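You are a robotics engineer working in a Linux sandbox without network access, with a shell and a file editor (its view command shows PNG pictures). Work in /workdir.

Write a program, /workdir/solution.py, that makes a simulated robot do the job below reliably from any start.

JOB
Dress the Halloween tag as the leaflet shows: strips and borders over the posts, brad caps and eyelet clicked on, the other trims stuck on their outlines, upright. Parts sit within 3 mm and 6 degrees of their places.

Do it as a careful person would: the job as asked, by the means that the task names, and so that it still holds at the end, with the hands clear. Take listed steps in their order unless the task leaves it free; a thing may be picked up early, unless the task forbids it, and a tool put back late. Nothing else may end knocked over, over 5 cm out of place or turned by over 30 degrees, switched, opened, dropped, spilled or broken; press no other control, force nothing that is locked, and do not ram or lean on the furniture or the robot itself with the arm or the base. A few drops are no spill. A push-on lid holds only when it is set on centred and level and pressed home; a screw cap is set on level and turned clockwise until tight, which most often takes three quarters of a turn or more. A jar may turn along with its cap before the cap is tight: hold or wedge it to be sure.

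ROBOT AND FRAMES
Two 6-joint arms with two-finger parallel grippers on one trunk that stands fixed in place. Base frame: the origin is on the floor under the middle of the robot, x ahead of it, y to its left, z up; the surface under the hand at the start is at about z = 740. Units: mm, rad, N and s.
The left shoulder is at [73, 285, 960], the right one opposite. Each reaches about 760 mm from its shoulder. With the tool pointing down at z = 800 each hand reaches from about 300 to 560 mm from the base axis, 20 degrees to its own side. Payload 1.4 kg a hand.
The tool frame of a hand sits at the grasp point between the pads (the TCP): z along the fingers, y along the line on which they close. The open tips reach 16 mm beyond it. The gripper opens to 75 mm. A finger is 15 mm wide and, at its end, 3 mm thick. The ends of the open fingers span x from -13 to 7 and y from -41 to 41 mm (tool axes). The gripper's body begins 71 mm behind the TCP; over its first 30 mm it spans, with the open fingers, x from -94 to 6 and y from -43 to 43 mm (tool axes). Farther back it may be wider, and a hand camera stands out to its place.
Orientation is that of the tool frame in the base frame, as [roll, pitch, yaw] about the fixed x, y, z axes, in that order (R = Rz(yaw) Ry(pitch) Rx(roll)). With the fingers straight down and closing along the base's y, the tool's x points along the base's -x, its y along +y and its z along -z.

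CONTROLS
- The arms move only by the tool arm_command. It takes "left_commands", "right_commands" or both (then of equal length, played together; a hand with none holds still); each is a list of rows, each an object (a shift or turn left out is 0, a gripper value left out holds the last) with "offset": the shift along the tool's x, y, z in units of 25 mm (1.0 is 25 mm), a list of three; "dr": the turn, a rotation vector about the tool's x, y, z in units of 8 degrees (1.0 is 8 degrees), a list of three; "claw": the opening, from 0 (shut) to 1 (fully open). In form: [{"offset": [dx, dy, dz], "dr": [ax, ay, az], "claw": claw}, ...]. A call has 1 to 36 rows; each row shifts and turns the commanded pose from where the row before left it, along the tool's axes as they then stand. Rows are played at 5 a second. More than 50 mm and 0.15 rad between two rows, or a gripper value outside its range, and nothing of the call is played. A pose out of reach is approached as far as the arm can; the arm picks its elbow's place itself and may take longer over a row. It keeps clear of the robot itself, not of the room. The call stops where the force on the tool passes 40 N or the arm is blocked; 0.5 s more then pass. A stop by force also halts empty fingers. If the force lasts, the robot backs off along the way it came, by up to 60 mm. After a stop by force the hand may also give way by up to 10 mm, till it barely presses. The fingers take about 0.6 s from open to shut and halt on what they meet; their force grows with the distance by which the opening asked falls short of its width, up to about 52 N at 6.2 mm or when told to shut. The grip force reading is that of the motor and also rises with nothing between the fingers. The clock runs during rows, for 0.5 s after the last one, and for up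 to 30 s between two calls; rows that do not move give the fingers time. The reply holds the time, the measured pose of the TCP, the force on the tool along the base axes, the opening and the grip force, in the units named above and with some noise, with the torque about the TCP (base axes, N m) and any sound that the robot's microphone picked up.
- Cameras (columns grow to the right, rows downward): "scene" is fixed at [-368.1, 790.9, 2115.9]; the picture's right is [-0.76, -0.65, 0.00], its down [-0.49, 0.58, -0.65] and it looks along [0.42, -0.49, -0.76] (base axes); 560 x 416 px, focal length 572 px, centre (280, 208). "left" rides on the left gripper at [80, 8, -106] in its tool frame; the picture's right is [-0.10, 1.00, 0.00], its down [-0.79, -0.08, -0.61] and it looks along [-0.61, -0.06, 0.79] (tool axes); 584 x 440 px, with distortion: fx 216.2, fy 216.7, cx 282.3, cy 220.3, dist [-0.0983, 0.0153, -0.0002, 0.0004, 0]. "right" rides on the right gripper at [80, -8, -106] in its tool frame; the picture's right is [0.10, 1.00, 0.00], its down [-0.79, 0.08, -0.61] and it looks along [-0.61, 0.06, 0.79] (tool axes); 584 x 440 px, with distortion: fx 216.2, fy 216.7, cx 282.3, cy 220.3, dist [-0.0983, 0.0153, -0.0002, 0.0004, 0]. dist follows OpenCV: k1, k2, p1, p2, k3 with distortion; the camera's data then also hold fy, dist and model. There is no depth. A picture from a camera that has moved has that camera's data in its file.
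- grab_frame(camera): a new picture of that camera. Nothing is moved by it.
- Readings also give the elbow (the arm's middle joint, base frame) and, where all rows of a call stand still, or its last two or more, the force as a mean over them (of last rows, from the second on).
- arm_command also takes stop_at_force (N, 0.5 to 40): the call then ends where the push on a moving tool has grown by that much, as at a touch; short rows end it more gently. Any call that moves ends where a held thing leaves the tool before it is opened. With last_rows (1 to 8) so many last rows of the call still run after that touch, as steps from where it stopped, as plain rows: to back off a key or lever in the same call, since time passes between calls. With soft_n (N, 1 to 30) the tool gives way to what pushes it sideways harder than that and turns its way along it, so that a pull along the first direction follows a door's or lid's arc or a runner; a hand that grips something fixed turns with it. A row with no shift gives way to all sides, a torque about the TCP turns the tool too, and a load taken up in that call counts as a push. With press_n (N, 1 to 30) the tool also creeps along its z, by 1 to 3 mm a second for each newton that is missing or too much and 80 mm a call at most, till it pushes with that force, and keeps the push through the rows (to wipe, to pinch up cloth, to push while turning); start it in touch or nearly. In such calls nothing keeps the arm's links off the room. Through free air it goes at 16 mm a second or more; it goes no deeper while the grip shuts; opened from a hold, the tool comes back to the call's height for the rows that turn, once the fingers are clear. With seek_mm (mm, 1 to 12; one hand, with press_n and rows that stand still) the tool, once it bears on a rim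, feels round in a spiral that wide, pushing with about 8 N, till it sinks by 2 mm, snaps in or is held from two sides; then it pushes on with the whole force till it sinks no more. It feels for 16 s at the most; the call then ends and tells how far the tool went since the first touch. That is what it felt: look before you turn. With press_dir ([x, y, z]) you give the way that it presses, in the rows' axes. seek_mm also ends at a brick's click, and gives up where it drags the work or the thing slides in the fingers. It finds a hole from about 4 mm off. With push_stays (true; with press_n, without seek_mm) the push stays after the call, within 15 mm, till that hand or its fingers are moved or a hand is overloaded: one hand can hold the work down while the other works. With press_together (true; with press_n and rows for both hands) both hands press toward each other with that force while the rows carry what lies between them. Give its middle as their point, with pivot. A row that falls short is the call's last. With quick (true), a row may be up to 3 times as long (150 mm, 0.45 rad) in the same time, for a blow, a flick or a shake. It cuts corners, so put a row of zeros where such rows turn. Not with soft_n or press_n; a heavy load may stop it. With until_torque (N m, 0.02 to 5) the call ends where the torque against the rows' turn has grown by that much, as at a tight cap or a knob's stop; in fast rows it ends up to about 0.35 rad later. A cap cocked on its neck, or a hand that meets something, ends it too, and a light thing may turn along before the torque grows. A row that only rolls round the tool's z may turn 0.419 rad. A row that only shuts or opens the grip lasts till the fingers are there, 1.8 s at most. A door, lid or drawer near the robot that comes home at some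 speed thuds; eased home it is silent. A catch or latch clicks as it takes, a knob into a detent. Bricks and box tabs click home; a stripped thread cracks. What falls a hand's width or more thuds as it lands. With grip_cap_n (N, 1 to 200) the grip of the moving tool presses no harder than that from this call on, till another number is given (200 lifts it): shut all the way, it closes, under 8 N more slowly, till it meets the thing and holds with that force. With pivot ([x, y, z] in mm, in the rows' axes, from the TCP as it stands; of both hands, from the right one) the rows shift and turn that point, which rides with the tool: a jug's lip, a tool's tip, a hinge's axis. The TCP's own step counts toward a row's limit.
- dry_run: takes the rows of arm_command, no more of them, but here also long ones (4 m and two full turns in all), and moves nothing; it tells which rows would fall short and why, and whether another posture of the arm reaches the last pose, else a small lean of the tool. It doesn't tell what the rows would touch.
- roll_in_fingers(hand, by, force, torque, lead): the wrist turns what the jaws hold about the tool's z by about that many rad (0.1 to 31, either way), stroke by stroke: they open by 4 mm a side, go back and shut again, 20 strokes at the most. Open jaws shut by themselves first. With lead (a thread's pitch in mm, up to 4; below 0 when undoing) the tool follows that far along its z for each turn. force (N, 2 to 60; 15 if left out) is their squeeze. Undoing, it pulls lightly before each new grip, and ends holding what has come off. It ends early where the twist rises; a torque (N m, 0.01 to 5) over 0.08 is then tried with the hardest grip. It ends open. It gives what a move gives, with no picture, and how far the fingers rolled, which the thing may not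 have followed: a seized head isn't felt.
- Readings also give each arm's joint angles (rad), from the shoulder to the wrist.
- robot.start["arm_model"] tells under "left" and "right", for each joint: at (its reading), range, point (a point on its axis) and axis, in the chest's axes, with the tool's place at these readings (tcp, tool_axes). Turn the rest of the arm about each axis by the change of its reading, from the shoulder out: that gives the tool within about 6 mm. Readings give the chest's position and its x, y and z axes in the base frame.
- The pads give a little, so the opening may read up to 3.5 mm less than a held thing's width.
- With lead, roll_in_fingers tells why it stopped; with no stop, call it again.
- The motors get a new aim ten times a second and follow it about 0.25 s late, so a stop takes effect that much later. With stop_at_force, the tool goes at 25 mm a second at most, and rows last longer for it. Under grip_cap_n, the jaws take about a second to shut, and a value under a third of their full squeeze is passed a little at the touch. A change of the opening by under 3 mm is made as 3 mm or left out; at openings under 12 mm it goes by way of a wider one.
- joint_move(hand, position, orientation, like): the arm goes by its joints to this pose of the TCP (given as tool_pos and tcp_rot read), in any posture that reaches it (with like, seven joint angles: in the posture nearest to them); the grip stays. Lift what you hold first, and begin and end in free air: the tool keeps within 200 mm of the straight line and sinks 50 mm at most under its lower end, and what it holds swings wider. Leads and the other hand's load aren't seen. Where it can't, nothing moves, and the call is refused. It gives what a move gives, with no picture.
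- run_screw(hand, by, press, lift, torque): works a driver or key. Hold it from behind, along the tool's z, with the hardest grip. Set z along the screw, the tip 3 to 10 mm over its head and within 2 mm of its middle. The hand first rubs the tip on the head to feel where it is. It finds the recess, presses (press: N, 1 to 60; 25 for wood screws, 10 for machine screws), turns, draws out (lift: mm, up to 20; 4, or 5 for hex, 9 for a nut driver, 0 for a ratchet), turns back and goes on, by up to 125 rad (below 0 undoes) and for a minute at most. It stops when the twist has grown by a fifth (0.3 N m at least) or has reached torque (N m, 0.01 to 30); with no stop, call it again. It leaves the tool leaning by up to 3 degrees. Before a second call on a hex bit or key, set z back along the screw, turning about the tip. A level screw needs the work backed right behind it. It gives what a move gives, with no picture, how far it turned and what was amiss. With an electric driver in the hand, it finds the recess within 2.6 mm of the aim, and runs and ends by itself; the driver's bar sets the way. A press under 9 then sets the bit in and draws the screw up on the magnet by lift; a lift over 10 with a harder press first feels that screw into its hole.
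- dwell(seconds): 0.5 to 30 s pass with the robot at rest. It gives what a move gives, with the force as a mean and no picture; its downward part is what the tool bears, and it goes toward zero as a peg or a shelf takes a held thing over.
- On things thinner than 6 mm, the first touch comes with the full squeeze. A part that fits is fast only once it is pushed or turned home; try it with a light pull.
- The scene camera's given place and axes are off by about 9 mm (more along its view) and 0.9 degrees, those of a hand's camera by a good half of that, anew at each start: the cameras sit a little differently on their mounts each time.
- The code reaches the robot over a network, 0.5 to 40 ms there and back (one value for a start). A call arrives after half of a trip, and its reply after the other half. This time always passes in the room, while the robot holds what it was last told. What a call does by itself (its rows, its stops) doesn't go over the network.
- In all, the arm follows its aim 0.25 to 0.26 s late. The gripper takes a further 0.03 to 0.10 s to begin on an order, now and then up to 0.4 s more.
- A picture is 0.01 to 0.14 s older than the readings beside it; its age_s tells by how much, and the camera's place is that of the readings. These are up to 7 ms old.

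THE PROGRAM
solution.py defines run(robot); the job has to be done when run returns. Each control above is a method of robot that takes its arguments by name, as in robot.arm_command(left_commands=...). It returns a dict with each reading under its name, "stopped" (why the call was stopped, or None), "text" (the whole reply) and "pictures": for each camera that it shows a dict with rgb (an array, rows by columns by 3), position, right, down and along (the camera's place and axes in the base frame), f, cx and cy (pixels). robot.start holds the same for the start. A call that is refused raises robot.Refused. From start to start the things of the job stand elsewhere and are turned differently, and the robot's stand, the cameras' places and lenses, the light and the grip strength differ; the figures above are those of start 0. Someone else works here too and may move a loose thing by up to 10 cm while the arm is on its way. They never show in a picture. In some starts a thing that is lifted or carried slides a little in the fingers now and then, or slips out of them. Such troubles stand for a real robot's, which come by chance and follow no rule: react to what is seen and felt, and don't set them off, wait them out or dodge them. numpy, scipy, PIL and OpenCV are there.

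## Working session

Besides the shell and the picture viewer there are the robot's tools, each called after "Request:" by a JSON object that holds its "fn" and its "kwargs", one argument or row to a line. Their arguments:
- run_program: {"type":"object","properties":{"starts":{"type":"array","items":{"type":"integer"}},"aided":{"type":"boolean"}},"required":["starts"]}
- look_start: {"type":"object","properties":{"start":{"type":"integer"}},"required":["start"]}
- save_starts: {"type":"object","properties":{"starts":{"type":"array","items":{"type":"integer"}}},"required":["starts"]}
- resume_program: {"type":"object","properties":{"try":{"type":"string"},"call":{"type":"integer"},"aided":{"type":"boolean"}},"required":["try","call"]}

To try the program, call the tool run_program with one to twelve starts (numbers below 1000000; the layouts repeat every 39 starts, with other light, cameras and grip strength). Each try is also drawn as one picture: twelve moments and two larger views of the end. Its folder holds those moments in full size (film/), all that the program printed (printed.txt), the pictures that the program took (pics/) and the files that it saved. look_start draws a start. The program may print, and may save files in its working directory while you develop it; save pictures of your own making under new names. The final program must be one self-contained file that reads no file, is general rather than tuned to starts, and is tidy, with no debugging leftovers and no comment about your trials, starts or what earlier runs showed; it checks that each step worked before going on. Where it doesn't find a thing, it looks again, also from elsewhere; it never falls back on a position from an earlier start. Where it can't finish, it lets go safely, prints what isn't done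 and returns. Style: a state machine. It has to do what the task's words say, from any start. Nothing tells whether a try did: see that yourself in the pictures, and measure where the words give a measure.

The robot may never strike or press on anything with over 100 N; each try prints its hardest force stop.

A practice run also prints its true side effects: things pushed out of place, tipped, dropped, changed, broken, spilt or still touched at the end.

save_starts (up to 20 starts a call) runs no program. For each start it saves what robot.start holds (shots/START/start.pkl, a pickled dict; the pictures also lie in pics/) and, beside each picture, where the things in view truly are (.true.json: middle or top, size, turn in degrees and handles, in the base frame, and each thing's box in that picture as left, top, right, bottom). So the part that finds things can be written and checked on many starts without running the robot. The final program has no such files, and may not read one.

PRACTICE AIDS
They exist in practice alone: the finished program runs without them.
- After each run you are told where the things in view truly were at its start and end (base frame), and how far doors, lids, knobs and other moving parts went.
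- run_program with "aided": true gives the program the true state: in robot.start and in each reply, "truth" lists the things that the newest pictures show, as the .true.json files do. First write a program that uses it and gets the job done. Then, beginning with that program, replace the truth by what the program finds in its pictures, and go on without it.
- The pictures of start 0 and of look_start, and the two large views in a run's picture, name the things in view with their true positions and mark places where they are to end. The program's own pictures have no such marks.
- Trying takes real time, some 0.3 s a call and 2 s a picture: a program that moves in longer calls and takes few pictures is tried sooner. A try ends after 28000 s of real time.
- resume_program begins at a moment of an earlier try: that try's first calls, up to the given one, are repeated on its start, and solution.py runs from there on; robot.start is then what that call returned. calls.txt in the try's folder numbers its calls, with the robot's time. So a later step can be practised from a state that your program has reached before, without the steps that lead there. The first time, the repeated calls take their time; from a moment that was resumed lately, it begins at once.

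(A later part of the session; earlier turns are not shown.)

```bash
cd /workdir; wc -l src/*.py dev/*.py; cat src/h_job.py
```

```text
   169 src/a_geometry.py
   216 src/b_kit.py
   315 src/c_vision.py
   297 src/d_arm.py
   130 src/e_room.py
   200 src/f_bench.py
   315 src/g_plan.py
   459 src/h_job.py
    39 dev/e10.py
    13 dev/e11.py
    53 dev/e12.py
    12 dev/e13.py
    20 dev/e14.py
    27 dev/e2.py
    32 dev/e3.py
    23 dev/e4.py
    31 dev/e5.py
    15 dev/e6.py
    68 dev/e7.py
    34 dev/e8.py
    40 dev/e9.py
     7 dev/state.py
    96 dev/trace.py
    21 dev/x1.py
    56 dev/x2.py
    23 dev/x3.py
     7 dev/x4.py
    30 dev/x5.py
    55 dev/xlib.py
  2803 total


# ---------------------------------------------------------------- the job

class State(enum.Enum):
    WAKE = "find the tag and learn each arm's errors"
    CHOOSE = "take up the next place on the leaflet"
    SEARCH = "look for parts that are not known"
    APPROACH = "go over the part and find it anew"
    GRIP = "take it and see how it sits in the fingers"
    CARRY = "bring it over its place"
    SEAT = "lower it over its posts or into its hole"
    CLICK = "press it home"
    LAY = "lay it on its outline, or set it aside"
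    RELEASE = "let go, and take a trim up again if it lies a little off"
    PRESS = "stick the trim on, with the fingertips"
    CHECK = "see that it sits right"
    RECOVER = "get clear after a setback"
    INSPECT = "look over the whole tag"
    FINISH = "take the hands away and report"
    DONE = "nothing is left"


PARKS = {"left": (250, 480, 960), "right": (260, -370, 960)}        # in the base frame
# Poses for the left hand, mirrored for the right: place, yaw, tilt and roll in degrees.
TAG_SEEKING = (((340, 150, 920), -25, 10, 0), ((380, 200, 900), -60, 10, 0), ((340, 40, 920), 0, 10, 0))    # base frame
LESSONS = (((-70, 150, 140), -10, -5, 0), ((-100, 170, 80), -85, 5, 0), ((0, 30, 55), -60, 20, 0),
           ((-20, 30, 55), 0, 15, 0), ((-40, 10, 55), -35, -10, 15))
LOOKOUTS = at_height([*itertools.product((-150, -10, 130), (-380, -240, -100, 70, 230)), (215, -290)], BOARD_Z)
HOPS = ((0, 0), (0, 0), (1.6, 0), (-1.6, 0), (0, 1.4), (0, -1.4), (-3, 0), (3, 0), (-4.6, 0))    # along and across the camera's view
RAMP = np.array([0.3, 0.55, 0.8, 1, 1, 1, 0.6, 0.2, 0])
STICKING = 10.0         # N to press a trim on
ALLOWANCES = (0.47, 0.53, 0.6, 0.7)     # the share of the tolerance that a trim may use up, laying after laying
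SLIDING = (3.0, 0.8, 3.0), (1.5, 6.0, 1.5)      # how far a part may slide in the fingers, mm and degrees
TRIES, SETBACKS = 24, 60        # approaches for one place, and setbacks in all, before it gives up


def mirror_pose(arm, place, yaw, tilt, roll):
    side = -arm.sign
    return frame(np.multiply(place, (1, side, 1)), tool_turn(side * yaw * DEG, tilt * DEG, side * roll * DEG))


def hover_over(tool, load=NO_POINTS):
    return raised(shifted(tool, EZ * HOVER), np.r_[FINGERTIP, BODY_SKIN, load], POST_HEIGHT + 7)


def sighting(arm, relief, tool, gap):
    """The pose from which a part is made out before it is taken: leant far, the camera meets glare or sees it too flat."""
    tilt = math.atan2(-tool[2, 0], -tool[2, 2])
    for share in (1, 0.7, 0.4):
        pose = hover_over(tool @ about(FINGERTIP[0], EY * share * (tilt - np.clip(tilt, -8 * DEG, 22 * DEG))))
        pose = next(reachable(arm, pose, 8, 60, 0.03), None)
        if pose is not None and relief.room(pose, gap, 3) > 4:
            return pose
    return hover_over(tool)


def heading_of(tool):
    return math.atan2(-tool[0, 1], tool[1, 1])


class Job:
    """The state machine: one method for each state, which gives the next."""

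    def __init__(self, robot):
        self.robot, self.arms = robot, [Arm(robot, "left"), Arm(robot, "right")]
        self.bench, self.places = Bench(), leaflet()
        self.bench.items = [Item(kind, flat(x, y, STAND_Z)) for kind, x, y in STANDS]
        self.missing, self.lookouts, self.allowances, self.rounds, self.setbacks = [], [], [], 0, 0
        self.place = self.item = self.plan = self.hold = self.goal = self.opening = None

    def run(self):
        state = State.WAKE
        while state is not State.DONE:
            try:
                state = getattr(self, state.name.lower())()
            except (Setback, self.robot.Refused) as why:
                print(f"Setback in {state.name.lower()}: {why}")
                self.setbacks += 1
                state = State.RECOVER if self.setbacks < SETBACKS and state is not State.FINISH else State.FINISH

    # -- moving and looking

    def other(self, arm):
        return self.arms[arm is self.arms[0]]

    def load(self):
        return carry(self.hold.pose, self.item.kind.corners) if self.hold else NO_POINTS

    def move(self, arm, pose, gap=None):
        """Take a hand over everything to a pose."""
        self.arm = arm
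        arm.renew_aim()
        relief = Relief(self.bench.bodies(but=self.hold and self.item), arm.base())
        goals = route(arm, relief, arm.pose, pose, max(arm.gap, gap or 0), self.load())
        if not goals or not arm.allows(goals):
            raise Setback(f"the {arm.side} hand has no way there")
        arm.follow(goals, gap, rest=1)
        if abs(arm.q - goals[-1]).max() > 0.03:
            arm.aim_known = False
            arm.renew_aim()

    def park(self, arm):
        if not arm.parked:
            self.move(arm, arm.base() @ frame(PARKS[arm.side], tool_turn(-arm.sign * 25 * DEG, 10 * DEG)))
            arm.parked = True

    def travel(self, arm, pose, gap=None):
        """The other hand makes way, then this one goes."""
        self.park(self.other(arm))
        self.move(arm, pose, gap)

    def look(self, learn=True, search=0):
        """A picture from the working hand, set right by the tag where that is in view."""
        view = self.arm.snap()
        if self.hold:
            self.item.pose = self.arm.pose @ self.hold.pose
        view.heed(self.bench.blockers())
        view.anchored = self.arm.see_tag(view, search, learn) is not None
        return view

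    def look_at(self, point, turn=0):
        arm, pose = viewpoint(self.arms, Relief(self.bench.bodies(), self.arm.base()), point, turn)
        if arm is None:
            return None
        self.travel(arm, pose, FULL_GAP)
        return self.look()

    def see_hold(self, mm, degrees, learn=True):
        """Look how the part sits in the fingers; the scatter is along the view, across it and in height."""
        view = self.look(learn)
        tool = view.pose @ inv(self.arm.mount())
        self.item.pose = tool @ self.hold.pose
        fit = self.bench.fit(view, self.item, level_spread(self.item.pose, mm, degrees, heading_of(tool)), 4.0)
        if fit.score < 0.7 or not fit.sure:
            slid = self.bench.fit(view, self.item, level_spread(self.item.pose, *SLIDING, heading_of(tool)), 6.0)
            fit = slid if slid.sure and (slid.score > fit.score + 0.17 or not fit.sure) else fit
        if fit.sure:
            self.item.pose, self.hold = fit.pose, Hold(inv(tool) @ fit.pose, self.hold.width)
        return fit.sure

    def still_held(self):
        if abs(self.arm.gap - self.hold.width + 1) > 3:
            raise Setback(f"the {self.item.kind.name} is not between the fingers")

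    def align(self, pose):
        """Bring the held part to a pose in the air, as closely as the arm can."""
        arm, kind = self.arm, self.item.kind
        arm.glide(pose @ inv(self.hold.pose))
        arm.steer(pose @ inv(self.hold.pose), carry(self.hold.pose, kind.anchors), 1.0, 1.2, 4)
        self.still_held()
        self.see_hold(0.3, 0.4)
        arm.steer(pose @ inv(self.hold.pose), carry(self.hold.pose, kind.anchors), 0.7, 1.0, 8)

    def planned(self, ask):
        """What a planner answers for the part in hand; if nothing, one that goes nearer to the joints' limits."""
        return next(filter(None, (ask(Planner(self.arms, self.bench, self.item, margin)) for margin in (0.06, 0.01))), None)

    def recentred(self, tool, hold, learn):
        """The tool's pose for taking the part, shifted to where a new picture shows it."""
        item = self.item
        item.pose = tool @ hold.pose
        fit = self.bench.fit(self.look(learn), item, level_spread(item.pose, (2, 2, 0.4), 1.0), 3.0)
        return shifted(tool, (fit.pose - item.pose)[:3, 3] * (1, 1, 0) * fit.sure)

    def new_round(self, near):
        """List the points to look at for parts, beginning with this one."""
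        self.lookouts = [near, *sorted(LOOKOUTS, key=lambda point: norm(point - near))]
        self.rounds += 1

    def lose(self, item):
        self.bench.items = [other for other in self.bench.items if other is not item]
        self.missing += [item] * (not item.kind.round)
        self.new_round(np.r_[item.middle[:2], BOARD_Z])

    def fault(self, view, place):
        """By how much a placed part is off, as a share of what is allowed; None if it cannot be seen."""
        item = place.item or self.item
        scatter = ((2, 2, 1.5), 2.5) if place.fix is Fix.POSTS else ((2, 2, 0.3), (0.6, 0.6, 3))
        fit = self.bench.fit(view, item, level_spread(item.pose, *scatter), 3.5)
        if not (fit.sure and view.anchored):
            return None
        item.pose = fit.pose
        turn = lean_of(fit.pose) if item.kind.round else norm(rotvec(inv(place.pose) @ fit.pose))
        high = (carry(fit.pose, item.kind.anchors) - carry(place.pose, item.kind.anchors))[:, 2].max()
        share = max(norm((fit.pose - place.pose)[:2, 3]) / 3, turn / (6 * DEG), high / 3)
        return share / 1.8 if place.fix is Fix.POSTS else share     # on its posts, a part cannot be a little off

    # -- the states

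    def wake(self):
        arm = self.arm = next(arm for arm in self.arms if not arm.taught)
        other, views = self.other(arm), []
        arm.start_over(other.base() if other.taught else arm.from_base)
        found = other.taught or self.look(search=200).anchored
        for pose in TAG_SEEKING:
            if not found:
                self.travel(arm, arm.base() @ mirror_pose(arm, *pose))
                found = self.look(search=200).anchored
        relief = Relief(self.bench.bodies(), arm.base())
        for lesson in LESSONS * found:
            poses = reachable(arm, mirror_pose(arm, *lesson), 18, 220, 0.08)
            pose = next((pose for pose in poses if relief.room(pose, FULL_GAP, 5) > 5), None)
            if pose is not None:
                self.travel(arm, pose)
                view = self.look(search=70 * (len(views) < 2))
                views += [view] * view.anchored
        if len(views) < 3:
            self.arms.reverse()
            self.setbacks += SETBACKS // 6
            raise Setback(f"the {arm.side} hand cannot make out the tag")
        arm.taught = True
        for view in views:
            self.bench.notice(view)
        self.new_round(np.array([-90.0, -270.0, BOARD_Z]))
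        return State.CHOOSE if other.taught else State.WAKE

    def choose(self):
        todo = [place for place in self.places if place.item is None]
        if not todo or todo[0].tries >= TRIES:
            return State.FINISH if todo else State.INSPECT
        self.place = place = todo[0]
        kinds = [place.kind for place in todo]
        if self.lookouts and any(len(self.bench.loose(kind)) < kinds.count(kind) for kind in kinds):
            return State.SEARCH
        self.lookouts, items = [], sorted(self.bench.loose(place.kind), key=lambda item: norm(item.middle - place.pose[:3, 3]))
        for self.item in items:
            self.plan = self.planned(lambda planner: planner.plan(place))
            if self.plan:
                return State.APPROACH
        print(f"No {place.kind.name} is in {'reach' if items else 'sight'}; looking again.")
        place.tries += TRIES // 4
        for item in items:
            view = self.look_at(item.middle, (0, 60, -60)[place.tries // 6 % 3])
            if not (view and self.bench.confirm(view, item)):
                self.lose(item)
        if not items:
            self.new_round(place.pose[:3, 3])
        return State.CHOOSE

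    def search(self):
        point = self.lookouts.pop(0)
        view = self.look_at(point, (0, 0, 60, -60)[self.rounds % 4])
        if view:
            for item in list(self.missing):
                pose = self.bench.seek(view, item, point)
                if pose is not None:
                    item.pose = pose
                    self.missing.remove(item)
                    self.bench.items.append(item)
            self.bench.notice(view)
        return State.CHOOSE

    def approach(self):
        item, old = self.item, self.plan
        self.place.tries += 1
        self.allowances = list(ALLOWANCES)
        self.travel(old.arm, sighting(old.arm, Relief(self.bench.bodies(), old.arm.base()), old.pick.tool, old.pick.gap), old.pick.gap)
        if not self.bench.confirm(self.look(), item) or item.kind is not self.place.kind:
            print(f"The {self.place.kind.name} is not where it was.")
            if item.kind is self.place.kind:
                item.failed.append(old.pick.tool)
                self.lose(item)
            return State.CHOOSE
        self.plan = plan = self.planned(lambda planner: planner.again(old, self.place))
        if plan is None or self.place.tries > TRIES:
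            return State.CHOOSE
        change = inv(old.pick.tool) @ plan.pick.tool
        return State.GRIP if plan.arm is old.arm and norm(change[:3, 3]) < 14 and norm(rotvec(change)) < 17 * DEG else State.APPROACH

    def grip(self):
        arm, item, tool, hold = self.arm, self.item, self.plan.pick.tool, self.plan.hold
        pads = np.array([(0, side * hold.width / 2, TIP) for side in (1, -1)])
        if norm(rotvec(inv(arm.pose) @ tool)) > 12 * DEG or norm((arm.pose - tool)[:2, 3]) > 20:
            self.move(arm, hover_over(tool), self.plan.pick.gap)
            tool = self.recentred(tool, hold, True)
        if (arm.pose - tool)[2, 3] > 8:
            arm.glide(shifted(tool, EZ * 18), pitch=5, gap=self.plan.pick.gap)
            arm.steer(shifted(tool, EZ * 18), pads, 2.0, 6.0)
            arm.glide(tool)
        arm.steer(tool, pads, 1.2, 0.6)
        tool = self.recentred(tool, hold, False)
        arm.steer(tool, pads, 1.8, 0.8)
        slip = (tool[:3, 3] - arm.pose[:3, 3]) @ tool[:3, :3] * (1, 0, 1)
        arm.grip(0, item.kind.squeeze)
        if abs(arm.gap - hold.width + 1) > 3:
            raise Setback(f"the fingers have not closed on the {item.kind.name}")
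        self.hold = Hold(shifted(hold.pose, slip), hold.width)
        arm.glide(shifted(arm.pose, EZ * 8), pitch=2.5)
        arm.glide(hover_over(tool, self.load()), pitch=5)
        self.still_held()
        self.see_hold((1.5, 0.7, 0.7), (1.0, 2.5, 1.0))
        return State.CARRY

    def carry(self):
        arm, before = self.arm, self.hold
        put = self.planned(lambda planner: planner.put(arm, self.hold, self.plan.place, True))
        if put is None:
            raise Setback(f"the {self.item.kind.name} sits badly in the fingers")
        self.goal, self.opening = put.tool @ self.hold.pose, put.gap
        self.opening += 5 * (self.item.kind is CAT)       # a finger may rest against the bone border, which is fast by then
        self.travel(arm, hover_over(put.tool, self.load()))
        self.still_held()
        self.see_hold(0.5, 0.7)
        change = inv(before.pose) @ self.hold.pose
        if norm(change[:3, 3]) > 2 or norm(rotvec(change)) > 3 * DEG:
            return State.CARRY
        return State.SEAT if self.plan.place.fix in (Fix.POSTS, Fix.CLICK) else State.LAY

    def seat(self):
        arm, kind = self.arm, self.item.kind
        top, arm.snapped = 0.0 if kind is EYELET else POST_HEIGHT, False
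        for hop in HOPS:
            goal = shifted(self.goal, rot(EZ * heading_of(arm.pose)) @ (*hop, 0))
            self.align(shifted(goal, EZ * (top + 1.8 - carry(goal, kind.anchors)[:, 2].min())))
            arm.glide(goal @ inv(self.hold.pose), pitch=1.0, rest=1)
            for pressed in (False, True):
                if pressed:
                    arm.push(carry(self.hold.pose, kind.anchors.mean(0)), (3, 5, 5, 2))
                self.still_held()
                self.see_hold(0.4, (0.7, 0.7 if kind.round else 3.0, 0.7), learn=False)
                if arm.snapped or carry(self.item.pose, kind.anchors)[:, 2].max() < top - (2.0 if pressed else 3.0):
                    return State.CLICK if self.plan.place.fix is Fix.CLICK else State.RELEASE
            arm.glide(shifted(arm.pose, EZ * 4))
        raise Setback(f"the {kind.name} does not go {Fix.POSTS.value if top else 'into its hole'}")

    def click(self):
        for force in (24, 28, 32) if self.item.kind is EYELET else (19, 23, 27):
            if not self.arm.snapped:
                self.arm.push(carry(self.hold.pose, self.item.kind.middle), RAMP * force)
        if not self.arm.snapped:
            raise Setback(f"the {self.item.kind.name} does not click")
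        return State.RELEASE

    def lay(self):
        arm, back = self.arm, inv(self.hold.pose)
        arm.glide(shifted(self.goal, EZ * 6) @ back, pitch=4)
        arm.steer(shifted(self.goal, EZ * 6) @ back, carry(self.hold.pose, self.item.kind.anchors), 2.0, 2.5)
        if self.plan.place.fix is Fix.NONE:
            arm.glide(shifted(self.goal, EZ * -0.7) @ back, pitch=1.5, rest=1)
        else:
            self.align(shifted(self.goal, EZ * 1.2))
        return State.RELEASE

    def release(self):
        arm, item, place = self.arm, self.item, self.plan.place
        self.still_held()
        if place.fix is not Fix.GLUE:
            arm.play([arm.q])
        hold, self.hold = self.hold, None
        item.pose = self.goal if place.fix is Fix.NONE else place.pose
        arm.grip(self.opening)
        if place.fix is Fix.GLUE and self.allowances and (self.fault(self.look(), place) or 0) > self.allowances.pop(0):
            tool = shifted(arm.pose, item.pose[:3, 3] - carry(arm.pose, hold.pose[:3, 3]))
            self.plan = replace(self.plan, hold=hold, pick=Stance(0, tool, self.opening))
            return State.GRIP
        arm.glide(shifted(arm.pose, EZ * 8), hover_over(arm.pose), pitch=3.5)
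        if place.fix is Fix.NONE:
            item.distance = math.inf
            self.bench.notice(self.look())
            if item not in self.bench.items:
                self.lose(item)
            return State.CHOOSE
        if place.fix is Fix.GLUE:
            return State.PRESS
        place.item, item.placed = item, True
        return State.CHECK if place.fix is Fix.POSTS else State.CHOOSE

    def press(self):
        arm, item, turn = self.arm, self.item, self.arm.pose[:3, :3]
        if (self.fault(self.look(), self.place) or 0) > 0.85:
            print(f"The {item.kind.name} is off its outline; taking it again.")
            return State.CHOOSE
        tip = FINGERTIP[0] + EX * 5.5 * np.clip(-turn[2, 0] / 0.1, -1, 1)
        tool = frame(carry(item.pose, EZ * item.kind.height) - turn @ tip, turn)
        arm.grip(0, FREE_GRIP)
        if arm.gap > 3:
            raise Setback("the fingers do not shut")
        arm.glide(shifted(tool, EZ * 5), pitch=4)
        arm.steer(shifted(tool, EZ * 5), tip[None], 0.2 * np.ptp(item.kind.outline, axis=0).min(), 5.0)
        arm.glide(shifted(tool, -1.5 * EZ), pitch=2.5)
        arm.push(tip, RAMP * STICKING)
        if abs(arm.miss(tool, tip[None])[1]) > 3.5:
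            raise Setback(f"the fingertips have not met the {item.kind.name}")
        arm.glide(shifted(arm.pose, EZ * 4), hover_over(tool), pitch=4)
        arm.grip(FULL_GAP)
        self.place.item, item.placed = item, True
        return State.CHECK

    def check(self):
        place, item = self.place, self.item
        fault = self.fault(self.look(), place) if self.arm.pose[2, 2] < -0.88 else None
        for turn in (0, 60):
            if fault is None or turn == 0 and fault > 0.6:
                view = self.look_at(place.pose[:3, 3], turn)
                fault = view and self.fault(view, place)
        if fault is None or fault > (0.72 if place.fix is Fix.GLUE and place.tries < 6 else 0.85):
            print(f"The {item.kind.name} is not right; taking it again.")
            place.item, item.placed = None, False
        elif item.kind is CAT:
            for later in self.places:
                later.pose = blend(later.pose, item.pose @ inv(place.pose) @ later.pose, 0.5 * (later.kind is BAT))
        return State.CHOOSE

    def recover(self):
        arm = self.arm
        if self.item and self.plan:
            self.item.failed.append(self.goal @ inv(self.hold.pose) if self.hold and self.goal is not None else self.plan.pick.tool)
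        if self.hold and abs(arm.gap - self.hold.width + 1) > 3:
            self.item.pose, self.hold = arm.pose @ self.hold.pose, None
            self.lose(self.item)
        if not self.hold and self.plan and arm.gap < self.plan.pick.gap - 3:
            arm.grip(self.plan.pick.gap)
        arm.glide(hover_over(shifted(arm.pose, EZ * (8 - HOVER)), self.load()), pitch=4)
        arm.renew_aim()
        if not self.hold:
            return State.CHOOSE if all(arm.taught for arm in self.arms) else State.WAKE
        self.still_held()
        self.see_hold(2.0, 8.0)
        self.item.pose = arm.pose @ self.hold.pose
        plan = self.planned(lambda planner: planner.aside(arm, self.hold, self.place))
        if plan is None:
            return State.FINISH
        self.plan = replace(plan, pick=self.plan.pick)
        return State.CARRY

    def inspect(self):
        faults = {}
        for point in ((-50, 0, 0), (30, 0, 0)):
            view = self.look_at(np.array(point, float))
            for place in self.places:
                fault = view and place.fix is Fix.GLUE and self.fault(view, place)
                faults.setdefault(place, []).extend([fault] if fault else [])
        for place, found in faults.items():
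            if place.fix is Fix.GLUE and (not found or np.mean(found) > 0.9):
                print(f"The {place.kind.name} has moved; taking it again.")
                place.item.placed, place.item = False, None
        return State.FINISH if all(place.item for place in self.places) else State.CHOOSE

    def finish(self):
        for arm in self.arms:
            with contextlib.suppress(Setback, self.robot.Refused):
                if self.hold and arm is self.arm:
                    room = Relief(self.bench.bodies(but=self.item)).over(carry(arm.pose, np.r_[self.load(), FINGERTIP]))
                    arm.glide(shifted(arm.pose, -EZ * room))
                    arm.grip(self.hold.width + 8)
                    self.hold = None
                    arm.glide(hover_over(arm.pose))
        for arm in self.arms:
            with contextlib.suppress(Setback, self.robot.Refused):
                self.park(arm)
        undone = [place for place in self.places if place.item is None]
        print("\n".join(f"Not done: the {place.kind.name} is not {place.fix.value}." for place in undone) or "The tag is dressed.")
        return State.DONE


def run(robot):
    Job(robot).run()
```

```bash
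cd /workdir; cat src/g_plan.py src/f_bench.py
```

```text
# ---------------------------------------------------------------- planning a move

class Fix(enum.Enum):
    POSTS = "over its posts"
    CLICK = "clicked on"
    GLUE = "stuck on"
    NONE = "set aside"


@dataclass(eq=False)
class Place:
    """Where a part is to go, and how it is fixed there."""
    kind: Kind
    pose: np.ndarray
    fix: Fix
    item: Item = None
    tries: int = 0


def leaflet():
    """The places in the order of the leaflet."""
    return [Place(STRIP, flat(-12, -50, 0), Fix.POSTS), Place(STRIP, flat(-12, 50, 0), Fix.POSTS),
            Place(BONES, flat(76, 0, 3), Fix.POSTS), Place(PUMPKINS, flat(-100, 0, 3), Fix.POSTS),
            *(Place(CAP, flat(*post, 6), Fix.CLICK) for post in POSTS),
            Place(CAT, flat(33, 0, 0), Fix.GLUE), Place(BAT, flat(48.7, -10, 5), Fix.GLUE),
            Place(POISON, flat(-20, 20.5, 0), Fix.GLUE), Place(VENOM, flat(-20, -20.5, 0), Fix.GLUE),
            *(Place(kind, flat(-59, y, 0), Fix.GLUE) for kind, y in zip(ROSETTES, (28, 0, -28))),
            Place(EYELET, flat(*EYELET_HOLE, 0), Fix.CLICK)]


@dataclass(eq=False)
class Hold:
    pose: np.ndarray        # of the part, in the tool's frame
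    width: float
    cost: float = 0.0


@dataclass
class Stance:
    cost: float
    tool: np.ndarray
    gap: float              # how far the fingers may open there


@dataclass
class Plan:
    cost: float
    arm: Arm
    hold: Hold
    pick: Stance
    place: Place


TILTS = (-33, -26, -17, -8, 0, 8, 16, 22, 28, 34, 39, 44, 48)       # degrees; beyond them the hand meets the ground
ROLLS = [(4, 0), *itertools.product((7, 10, 13, 16, 19), (-1.5, 0))]    # degrees, and mm that the fingertips stay higher
PAD = pairs(7, TIP, -7, TIP, -32, -13, 7, -13)                      # a finger's inner face, in the tool's x and z
PAD_EDGES = ConvexHull(PAD).equations
PAD_SPOTS = np.stack(np.meshgrid(np.arange(-10, 9, 0.5), np.arange(4, 18, 0.2)), -1).reshape(-1, 2)
PICK_GAPS = ((14, 3, 0.0), (14, 1, 0.3), (10, 1, 0.7), (6, 1, 1.8), (3, 0, 4.0))    # opening beyond the width, margin, cost
PUT_GAPS = ((11, 2, 0.0), (7, 2, 0.05), (7, 1, 0.2), (4, 1, 0.7), (3, 0, 1.5))
ENGAGED = 8.0           # a part whose holes are this low on the posts may be let go
HOVER = 22.0
LYING = {kind: 92 if kind is EYELET else 90 for kind in (CAP, EYELET, *ROSETTES)}     # degrees of lean


def cheapest(options):
    return min(filter(None, options), key=lambda option: option.cost, default=None)


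def tilt_cost(degrees):
    return ((degrees - 6) / 30) ** 2


def strain(q):
    """How awkward the arm stands."""
    near = np.maximum(0.25 - np.minimum(q - JOINT_LOW, JOINT_HIGH - q), 0).sum()
    return (max(0.0, 1.05 - q[2]) / 0.28) ** 2 + 4 * near + 0.2 * abs(q[5]) + 0.3 * abs(q[4] - math.pi / 2)


def upward(tilt):
    """The vertical in the x and z of a tool that is tilted by so many degrees."""
    return -np.array([math.sin(tilt * DEG), math.cos(tilt * DEG)])


@functools.lru_cache(None)
def pad_spot(wall, tilt, *floors):
    """Where on the pads the middle of a part's wall lies best, and what the rest of the wall costs.

    The tool has this tilt against the part.  Each floor is a tilt against the ground and how far
    below the middle of the wall the fingers may then reach.
    """
    spots = PAD_SPOTS
    for against, depth in floors:
        spots = spots[(spots @ upward(against)) - (PAD @ upward(against)).min() <= depth]
    if not len(spots):
        return None, math.inf
    samples = spots[:, None] + np.linspace(-0.5, 0.5, 7)[:, None] * (wall[1] - wall[0]) * upward(tilt)
    inside = -1.5 * np.log(np.exp((samples @ PAD_EDGES[:, :2].T + PAD_EDGES[:, 2]) / 1.5).sum(-1))
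    cover = (1 - np.exp(-np.maximum(inside + 1, 0) / 2.5)).mean(1)
    x, z = spots[cover.argmax()]
    return np.array([x, 0, z]), 0.5 / max(cover.max() - 0.12, 1e-3)


def slants(place):
    """By how many degrees a part may lean when it is brought to this place."""
    if place.fix is Fix.NONE:
        return (0, 5, -5, 9, -9) + (15, -15, 22, -22) * (lean_of(place.pose) < 0.1) if place.kind.round else (0,)
    return (0, 3, -3, 6, -6) if place.fix is Fix.POSTS else (0, 7, 10, 12, 14, 16, 18) if place.kind is EYELET else (0,)


def standing(kind, lean):
    """How high the middle of its wall lies when a round part leans by so many degrees."""
    return float(((EZ * np.mean(kind.wall) - kind.corners) @ tipped(lean)[2]).max())


@functools.lru_cache(None)
def flat_holds(kind):
    """Holds of a flat part.  A rolled hand reaches farther, but its upper finger must go deep or it slips over the edge."""
    middle, holds = np.mean(kind.wall), []
    rolls = [(0, 0), (0, 1.7)] + [(side * roll, lift) for side in (1, -1) for roll, lift in ROLLS] * (kind.tips < 0)
    for (x, y, heading, width), flip, tilt, (roll, lift) in itertools.product(kind.grips, (-90, 90), TILTS, rolls):
        spot, cost = pad_spot(kind.wall, tilt, (tilt, middle - kind.tips - lift))
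        if cost < 5:
            turn = tool_turn((heading + flip) * DEG, tilt * DEG, roll * DEG)
            tool = frame((x, y, middle - width / 2 * abs(turn[2, 1])) - turn @ spot, turn)
            cost += 2 * tilt_cost(tilt) + abs(roll) * (0.35 + 0.1 * lift) + math.hypot(x, y) / 25
            holds.append(Hold(inv(tool), width, cost))
    return sorted(holds, key=lambda hold: hold.cost)


@functools.lru_cache(None)
def round_holds(kind, lean, goal_lean, final, leans):
    """Holds that take a round part from one lean to another; all angles in degrees."""
    middle, holds = np.mean(kind.wall), {}
    for tilt, sign, goal_sign, slant, lift in itertools.product(TILTS, (1, -1), (1, -1), leans, (0, 2.0, 4.0)):
        against = (tilt + sign * lean + 180) % 360 - 180
        put_tilt = (against - goal_sign * goal_lean - slant + 180) % 360 - 180
        if TILTS[0] - 1 <= put_tilt <= TILTS[-1] + 1:
            depth = middle - kind.tips if final else standing(kind, goal_sign * goal_lean + slant) - 1.5
            spot, cost = pad_spot(kind.wall, against, (tilt, standing(kind, lean) - 1.5 - lift), (put_tilt, depth))
            if cost < 5:
                turn = tool_turn(0, against * DEG)
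                hold = Hold(inv(frame(EZ * middle - turn @ spot, turn)), 2 * kind.radius,
                            cost + tilt_cost(tilt) + tilt_cost(put_tilt))
                holds.setdefault((against, *spot), hold)
    return sorted(holds.values(), key=lambda hold: hold.cost)


def resting(kind, x, y, lean=0, heading=0.0):
    """The place of a part that is set aside on the board."""
    turn = tipped(lean, heading)
    return Place(kind, frame((x, y, BOARD_Z + standing(kind, lean)) - turn @ EZ * np.mean(kind.wall), turn), Fix.NONE)


class Planner:
    """Chooses the hand, the hold and the poses that bring one part toward its place."""

    def __init__(self, arms, bench, item, margin=0.06):
        self.arms, self.item, self.kind, self.margin = arms, item, item.kind, margin
        self.poses = {arm: arm.pose for arm in arms}
        self.relief = Relief(bench.bodies(but=item), arms[0].base())
        self.spins = np.array([flat(0, 0, 0, turn * DEG) for turn in range(0, 360, 15 if self.kind.round else 360)])
        self.here = Place(self.kind, item.pose, Fix.NONE)
        if self.kind.round:
            lean = round(lean_of(item.pose) / DEG) * is_propped(item.pose) or 90 * round(lean_of(item.pose) / DEG / 90)
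            turn = tipped(LYING[self.kind] if lean == 90 else lean, math.atan2(item.pose[1, 2], item.pose[0, 2]) * (0 < lean < 180))
            self.here.pose = frame(item.middle - turn @ self.kind.middle, turn)
        self.pick, self.put, self.direct = map(functools.lru_cache(None), (self.pick, self.put, self.direct))

    def stance(self, arm, tools, costs, width, gaps, room, rise=0.0):
        """The best of these tool poses that is in reach and clear, if need be by rising.

        It is better for being like the pose that the hand has, and worse for being like one that has failed.
        """
        def like(other):
            apart = np.linalg.norm(tools[:, :3, 3] - other[:3, 3], axis=1)
            return np.exp(((tools[:, :3, :3] * other[:3, :3]).sum((1, 2)) - 3) / 0.12 - (apart / 90) ** 2)

        options, best = [], None
        costs = costs + 0.6 * (1 - like(self.poses[arm])) + 2.5 * sum(map(like, self.item.failed))
        for k in np.flatnonzero((tools[:, 2, 2] < -0.6) & (abs(tools[:, 2, 1]) < 0.45)):
            q = arm.joints_for(tools[k], self.margin)
            if q is not None:
                options.append((costs[k] + strain(q) + self.kind.round * abs(tools[k, 2, 1]) * 8, tools[k]))
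        for cost, tool in sorted(options, key=first):
            if best and cost > best.cost:
                break
            lack = max(0.0, room - self.relief.room(tool, width, 0))
            if lack <= rise and arm.joints_for(shifted(tool, EZ * HOVER), self.margin / 2) is not None:
                for extra, margin, price in gaps:
                    needed = max(lack, room - self.relief.room(tool, min(width + extra, FULL_GAP), margin))
                    if needed <= rise:
                        best = cheapest([best, Stance(cost + price + 0.2 * needed, shifted(tool, EZ * needed), width + extra)])
                    if needed <= lack:
                        break
        return best

    def pick(self, arm, hold, place, askew=False):
        """Where the tool must stand to take the part."""
        turns = [about(self.kind.middle, EX * roll * DEG) for roll in ((0, 8, -8, 16, -16) if askew else (0,))]
        tools = np.concatenate([place.pose @ self.spins @ turn @ inv(hold.pose) for turn in turns])
        return self.stance(arm, tools, 0.0, hold.width, PICK_GAPS, 0.8 if self.kind.tips > 0 else 0.0)

    def put(self, arm, hold, place, lenient=False):
        """Where the tool must stand for the part to be at its place; once it is held, less room will do."""
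        kind, back, room = self.kind, inv(hold.pose), -0.3 if lenient else 0.6
        closing = unit(back[:3, 1] * (1, 1, 0))
        axis = closing if kind.round else np.cross(closing, EZ)
        upright = place.pose @ self.spins @ flat(0, 0, 0, math.atan2(closing[0], closing[1]) * kind.round)
        poses = np.concatenate([upright @ about(kind.anchors.mean(0), axis * slant * DEG) for slant in slants(place)])
        if place.fix is Fix.NONE:
            poses[:, 2, 3] = 0.3 + carry(place.pose, kind.corners)[:, 2].min() - (poses[:, 2, :3] @ kind.corners.T).min(1)
        rise = 3.0 if place.fix is Fix.NONE else 2.0 * (lenient and place.fix is Fix.GLUE)
        if place.fix is Fix.POSTS:
            poses[:, 2, 3] += 1.5
            rise, room = ENGAGED - 1.5 - place.pose[2, 3], room - 0.3
        return self.stance(arm, poses @ back, np.abs(slants(place)).repeat(len(upright)) / 5, hold.width, PUT_GAPS, room, rise)

    def direct(self, start, place):
        """The best single move from one place to another, or None."""
        kind, best = self.kind, None
        leans = (round(lean_of(end.pose) / DEG) for end in (start, place))
        askew = kind.round and start is self.here and place.fix is Fix.NONE and lean_of(start.pose) < 45 * DEG
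        holds = round_holds(kind, *leans, place.fix is not Fix.NONE, slants(place)) if kind.round else flat_holds(kind)
        for hold, arm in itertools.product(holds, self.arms):
            if best and hold.cost > best.cost - 1.0:
                break
            pick = self.pick(arm, hold, start, askew)
            put = pick and self.put(arm, hold, place)
            if put:
                best = cheapest([best, Plan(hold.cost + pick.cost + put.cost + 0.3 * arm.parked, arm, hold, pick, place)])
        return best

    def spots(self):
        """Free spots on the board, the handiest first."""
        grid = np.stack(np.meshgrid(np.arange(-150, 130, 10), np.arange(-290, 300, 10)), -1).reshape(-1, 2)
        around = np.concatenate([ring(radius, 2 * radius) for radius in range(2, 31, 4)])
        free, spots = grid[(self.relief.height(grid[:, None] + around) == BOARD_Z).all(1)], []
        for spot in sorted(free, key=lambda spot: norm(spot) + 0.5 * norm(spot - self.item.middle[:2])):
            if all(norm(spot - other) > 55 for other in spots):
                spots.append(spot)
        return spots[:8]

    def rests(self):
        """Places where the part may be set aside, in groups, each with where it would have to go next."""
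        kind = self.kind
        if not kind.round:
            stands = [Place(kind, flat(x, y, STAND_Z), Fix.NONE) for owner, x, y in STANDS if kind in (owner, PUMPKINS if owner is BONES else None)]
            for group in (stands, *([resting(kind, *spot, 0, yaw * DEG) for yaw in (0, 45, -45, 90, -90)] for spot in self.spots)):
                yield [(rest, None) for rest in group if norm(rest.pose[:3, 3] - self.item.pose[:3, 3]) > 8
                       and self.relief.over(carry(rest.pose, kind.filling * 1.1), 3) > -0.5]
            return
        if kind is not EYELET and lean_of(self.item.pose) < 125 * DEG:
            yield from ([(resting(kind, *spot), None)] for spot in self.spots)
        for spot in self.spots:
            upright = None if kind is EYELET else resting(kind, *spot)
            yield [(resting(kind, *spot, LYING[kind], heading * DEG), upright) for heading in range(0, 360, 30)]

    def by_rest(self, reach, place):
        """The best move to a rest from which the part can go on; reach gives the move to a rest."""
        def onward(*stops):
            stops = list(filter(None, stops))
            plans = (self.direct(a, b) for a, b in zip(stops, stops[1:]))
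            return sum(plan.cost if plan else math.inf for plan in plans)

        found = []
        for group in self.rests():
            ahead = [(onward(rest, then, place), rest) for rest, then in group if then is None or reach(rest)]
            plans = [(cost, reach(rest)) for cost, rest in ahead if cost < math.inf]
            found += filter(None, [cheapest(replace(plan, cost=plan.cost + cost) for cost, plan in plans if plan)])
            if len(found) == 4:
                break
        return cheapest(found)

    def plan(self, place):
        """The next move; where the direct one is awkward, a way over a rest is weighed against it."""
        plan = self.direct(self.here, place)
        if plan and (plan.cost < 10.5 or self.kind.round):
            return plan
        return cheapest([plan, self.by_rest(lambda rest: self.direct(self.here, rest), place)])

    def again(self, old, place):
        """The next move after a closer look; the rest that was chosen stays, if it is still free and needed."""
        rest = old.place
        if rest is not place and self.relief.over(carry(rest.pose, self.kind.filling), 5) > -1:
            plan = self.direct(self.here, rest)
            if plan and not (self.kind.round and self.direct(self.here, place)):
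                return plan
        return self.plan(place)

    def aside(self, arm, hold, place):
        """Where a part that is in the hand can be set aside."""
        def reach(rest):
            put = self.put(arm, hold, rest)
            return put and Plan(put.cost, arm, hold, None, rest)

        return self.by_rest(reach, place)


def viewpoint(arms, relief, point, turn):
    """A hand and a pose from which its camera looks at a point, if it can from a side turned by so much."""
    options = []
    for arm, yaw, tilt, distance in itertools.product(arms, range(-90, 91, 30), (-10, 5, 20, 35), (200, 240)):
        away = point - carry(arm.base(), (60, -300 * arm.sign, 0))
        rotation, mount = tool_turn(math.atan2(away[1], away[0]) + yaw * DEG, tilt * DEG), arm.mount()
        tool = frame(point - rotation @ (mount[:3, 2] * distance + mount[:3, 3]), rotation)
        tool = raised(tool, np.r_[BODY_SKIN, FINGERTIP], relief.highest + 18)
        q = arm.joints_for(tool, 0.1)
        if q is not None and relief.room(tool, FULL_GAP, 5) > 8:
            cost = strain(q) + abs(yaw - turn) / 40 + tilt / 20 + distance / 50 + 0.5 * arm.parked
            options.append((cost, arm, tool))
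    return min(options, key=first, default=(0, None, None))[1:]


# ---------------------------------------------------------------- what lies where

STANDS = [(STRIP, 0, 105), (STRIP, 0, -105), (PUMPKINS, 100, 230), (BONES, 35, 230), (CAT, -40, 230), (BAT, -124, 230),
          (POISON, 95, -190), (VENOM, 95, -270)]
SIGHT, FAR_SIGHT = 240.0, 330.0     # how far a round part cannot be missed, and can still be told
PALE_FIXTURES = [corners for corners in FIXTURES if corners[:, 2].max() == STAND_Z] + [LEAFLET, FLOOR]


def tipped(degrees, heading=0.0):
    """The turn that leans a part's axis so far toward this heading."""
    return rot(EZ * heading) @ rot(EY * degrees * DEG)


def lean_of(pose):
    return math.acos(np.clip(pose[2, 2], -1, 1))


# How a round part may rest: its lean in degrees, the headings to try, whether it is propped on something,
# and the handicap of that guess.
RESTS = [(CAP, 0, 1, False, 0), (CAP, 180, 1, False, 0), (CAP, 90, 12, False, 0.08),
         (EYELET, 92, 24, False, 0), (EYELET, 120, 12, True, 0.12), (EYELET, 65, 12, True, 0.15),
         (EYELET, 0, 1, False, 0.2), (EYELET, 180, 1, False, 0.2),
         *((kind, *rest) for kind in ROSETTES
           for rest in ((0, 1, False, 0), (25, 8, True, 0.06), (180, 1, False, 0.12), (90, 8, False, 0.12)))]


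def sighted(eye, point, height):
    """Where the line of sight through a point has this height."""
    return eye + (point - eye) * (eye[2] - height) / (eye[2] - point[2])


def levels_along(ground, eye, point, above):
    """The levels on which a thing may lie whose middle, so far above them, is on this line of sight."""
    def near(level):
        return set(np.round(ground.height(sighted(eye, point, level + above)[:2] + ring(3, 4))).tolist())

    met = {level for level in set.union(*map(near, (TABLE_Z, BOARD_Z, STAND_Z))) if level < 15}
    return [level for level in met if level in near(level)] or sorted(met)[:1]


def settled(ground, eye, kind, pose):
    """A propped part, slid along the line of sight to where it just touches the ground."""
    steps = np.arange(-12.0, 12.5)
    shifts = steps[:, None] * unit(pose[:3, 3] - eye)
    gaps = ground.over(carry(pose, kind.filling) + shifts[:, None])
    return shifted(pose, shifts[np.argmin(abs(gaps) + 0.15 * abs(steps))])


def is_propped(pose):
    return 4 < (lean_of(pose) / DEG) % 90 < 86


def level_spread(pose, mm, degrees, yaw=0.0):
    """Covariance of a pose in its own axes, from its scatter along and about level axes with this yaw."""
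    own = np.kron(np.eye(2), pose[:3, :3].T @ rot(EZ * yaw))
    return own @ spread(mm, degrees) @ own.T


def resting_doubt(pose, sideways, propped, yaw=15.0):
    """Covariance of a thing that lies level or else is propped on something."""
    height, lean = (3.0, 20.0) if propped else (0.3, 0.5)
    return level_spread(pose, (sideways, sideways, height), (lean, lean, yaw))


@dataclass(eq=False)
class Item:
    """One part of the kit, where it was last seen."""
    kind: Kind
    pose: np.ndarray
    distance: float = math.inf                      # from how far
    placed: bool = False
    failed: list = field(default_factory=list)      # the poses of the tool from which it could not be taken

    @property
    def middle(self):
        return carry(self.pose, self.kind.middle)

    def corners(self):
        return [carry(self.pose, body.corners) for body in self.kind.bodies]

    def off_sight(self, eye, point):
        """How far it lies beside the line of sight through a point."""
        return norm(np.cross(self.middle - eye, unit(point - eye)))


class Bench:
    """The parts that have been found, kept up to date from each picture."""

    def __init__(self):
        self.items = []

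    def loose(self, kind):
        return [item for item in self.items if item.kind is kind and not item.placed]

    def bodies(self, but=None):
        return FIXTURES + [corners for item in self.items if item is not but for corners in item.corners()]

    def blockers(self, but=None):
        return [(body, item.pose) for item in self.items if item is not but for body in item.kind.bodies]

    def ground(self, but=None):
        """The heights of what may bear a loose part."""
        flats = [corners for item in self.items if item is not but and not item.kind.round for corners in item.corners()]
        return Relief([corners for corners in FIXTURES if corners[:, 2].max() < POST_HEIGHT] + flats)

    def identify(self, view, ground, hue, point):
        """The round part that best explains a patch of this hue, or None."""
        eye, guesses, results = view.pose[:3, 3], [], []
        pale = PALE_FIXTURES + [corners for item in self.items if not item.kind.round for corners in item.corners()]
        for level in levels_along(ground, eye, point, 7):
            portrait = Portrait(view, sighted(eye, point, level + 7), hue, pale)
            for kind, lean, count, propped, handicap in RESTS:
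                if kind.hue == hue and portrait.share_seen > 0.85:
                    turns = [tipped(lean, 2 * math.pi * k / count) for k in range(count)]
                    share, middle, turn = max(((*portrait.match(kind, turn), turn) for turn in turns), key=first)
                    middle = sighted(eye, middle, level + ((kind.middle - kind.corners) @ turn[2]).max())
                    guesses.append((share - handicap, kind, frame(middle - turn @ kind.middle, turn), propped))
        for merit, kind, guess, propped in guesses:
            if merit > max(0.4, max(map(first, guesses)) - 0.15):
                fit = view.fit(kind.shape, guess, resting_doubt(guess, 2.0, propped), view.reach(guess, 2.0))
                if fit.score > 0.3 and merit + 0.5 * fit.score > 0.85:
                    pose = settled(ground, eye, kind, fit.pose) if propped else fit.pose
                    results.append((merit + 0.5 * fit.score, Item(kind, pose, norm(pose[:3, 3] - eye))))
        return max(results, key=first)[1] if results else None

    def notice(self, view):
        """Take in the round parts that a picture shows anew or from nearer, and forget those that are gone."""
        eye, ground = view.pose[:3, 3], self.ground()
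        known = {hue: [corners for item in self.items if item.kind.hue == hue and (item.placed or not item.kind.round)
                       for corners in item.corners()] + [LEAFLET, FLOOR] + POST_BODIES * (hue == GOLD_HUE) for hue in HUES}
        view.heed([])
        patches = view.patches(known)
        for item in [item for item in self.items if item.kind.round and not item.placed]:
            distance = norm(item.middle - eye)
            if distance < min(SIGHT, 1.2 * item.distance) and self.in_view(view, item):
                if not any(hue == item.kind.hue and item.off_sight(eye, point) < 12 for hue, point in patches):
                    self.items.remove(item)
        for hue, point in patches:
            same = [item for item in self.items if item.kind.round and item.kind.hue == hue and item.off_sight(eye, point) < 12]
            old = min(same, key=lambda item: item.off_sight(eye, point), default=None)
            if old is None and norm(point - eye) < FAR_SIGHT or old and norm(old.middle - eye) < 0.85 * old.distance:
                view.heed(self.blockers(but=old))
                new = self.identify(view, ground, hue, point)
                if new:
                    self.enter(new, old)

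    def enter(self, new, old=None):
        """Note a sighting; it stands for any loose part that was thought to be in that spot."""
        twins = [item for item in self.items if item.kind.round and norm(item.middle - new.middle) < 11]
        old = old or next(iter(twins), None)
        if old is None:
            self.items.append(new)
        elif not old.placed:
            old.kind, old.pose, old.distance = new.kind, new.pose, new.distance
            self.items = [item for item in self.items if item is old or item.placed or item not in twins]

    def in_view(self, view, item):
        view.heed(self.blockers(but=item))
        return view.sees(item.middle + at_height(ring(8, 6), 3), 2.0).all()

    def fit(self, view, item, cov, slack):
        """Fit a part that is within the slack of where it is thought to be; a small one's size tells nothing of its distance."""
        view.heed(self.blockers(but=item))
        fit = view.best_fit(item.kind.shape, item.pose, cov, view.reach(item.pose, slack))
        if item.kind.radius < 25:
            sight, turn = unit(carry(fit.pose, item.kind.middle) - view.pose[:3, 3]), item.pose[:3, :3]
            weight = turn @ np.linalg.solve(cov[:3, :3], sight @ turn)
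            fit.pose = shifted(fit.pose, sight * (weight @ (item.pose - fit.pose)[:3, 3]) / (weight @ sight))
        return fit

    def seek(self, view, item, centre):
        """The pose of a flat part that lies anyhow around this point, or None."""
        kind, eye, ground, results = item.kind, view.pose[:3, 3], self.ground(but=item), []
        view.heed(self.blockers(but=item))
        step = min(3.0 / kind.radius, 0.15)
        count = int(math.pi / step / (2 if kind in TWO_FACED else 1))
        guesses = [(item.pose, is_propped(item.pose))]
        for found in view.scan(kind.shape, centre, 115, -1.0, yaw_of(item.pose) + np.arange(-count, count + 1) * step):
            for level, propped in ((STAND_Z, False), (0, False), (BOARD_Z, False), (TABLE_Z, False), (-1, True)):
                top = sighted(eye, found[:3, 3] + EZ * kind.height, level + kind.height)
                guesses.append((flat(*top[:2], level, yaw_of(found)), propped))
        for guess, propped in guesses:
            if abs(ground.over(carry(guess, kind.filling))) < (12 if propped else 1.6):
                fit = view.fit(kind.shape, guess, resting_doubt(guess, 3.0, propped, 4.0), view.reach(guess, 3.0))
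                if fit.sure:
                    pose = settled(ground, eye, kind, fit.pose) if propped else fit.pose
                    results.append((fit.count * fit.score * (0.8 if propped else 1.0), pose))
        return max(results, key=first)[1] if results else None

    def confirm(self, view, item):
        """Find a part anew in a picture that was aimed at it; tell whether it is there."""
        item.distance = math.inf
        self.notice(view)
        if not item.kind.round:
            pose = self.seek(view, item, item.pose[:3, 3])
            item.pose = item.pose if pose is None else pose
            return pose is not None
        return item in self.items and item.distance < math.inf
```

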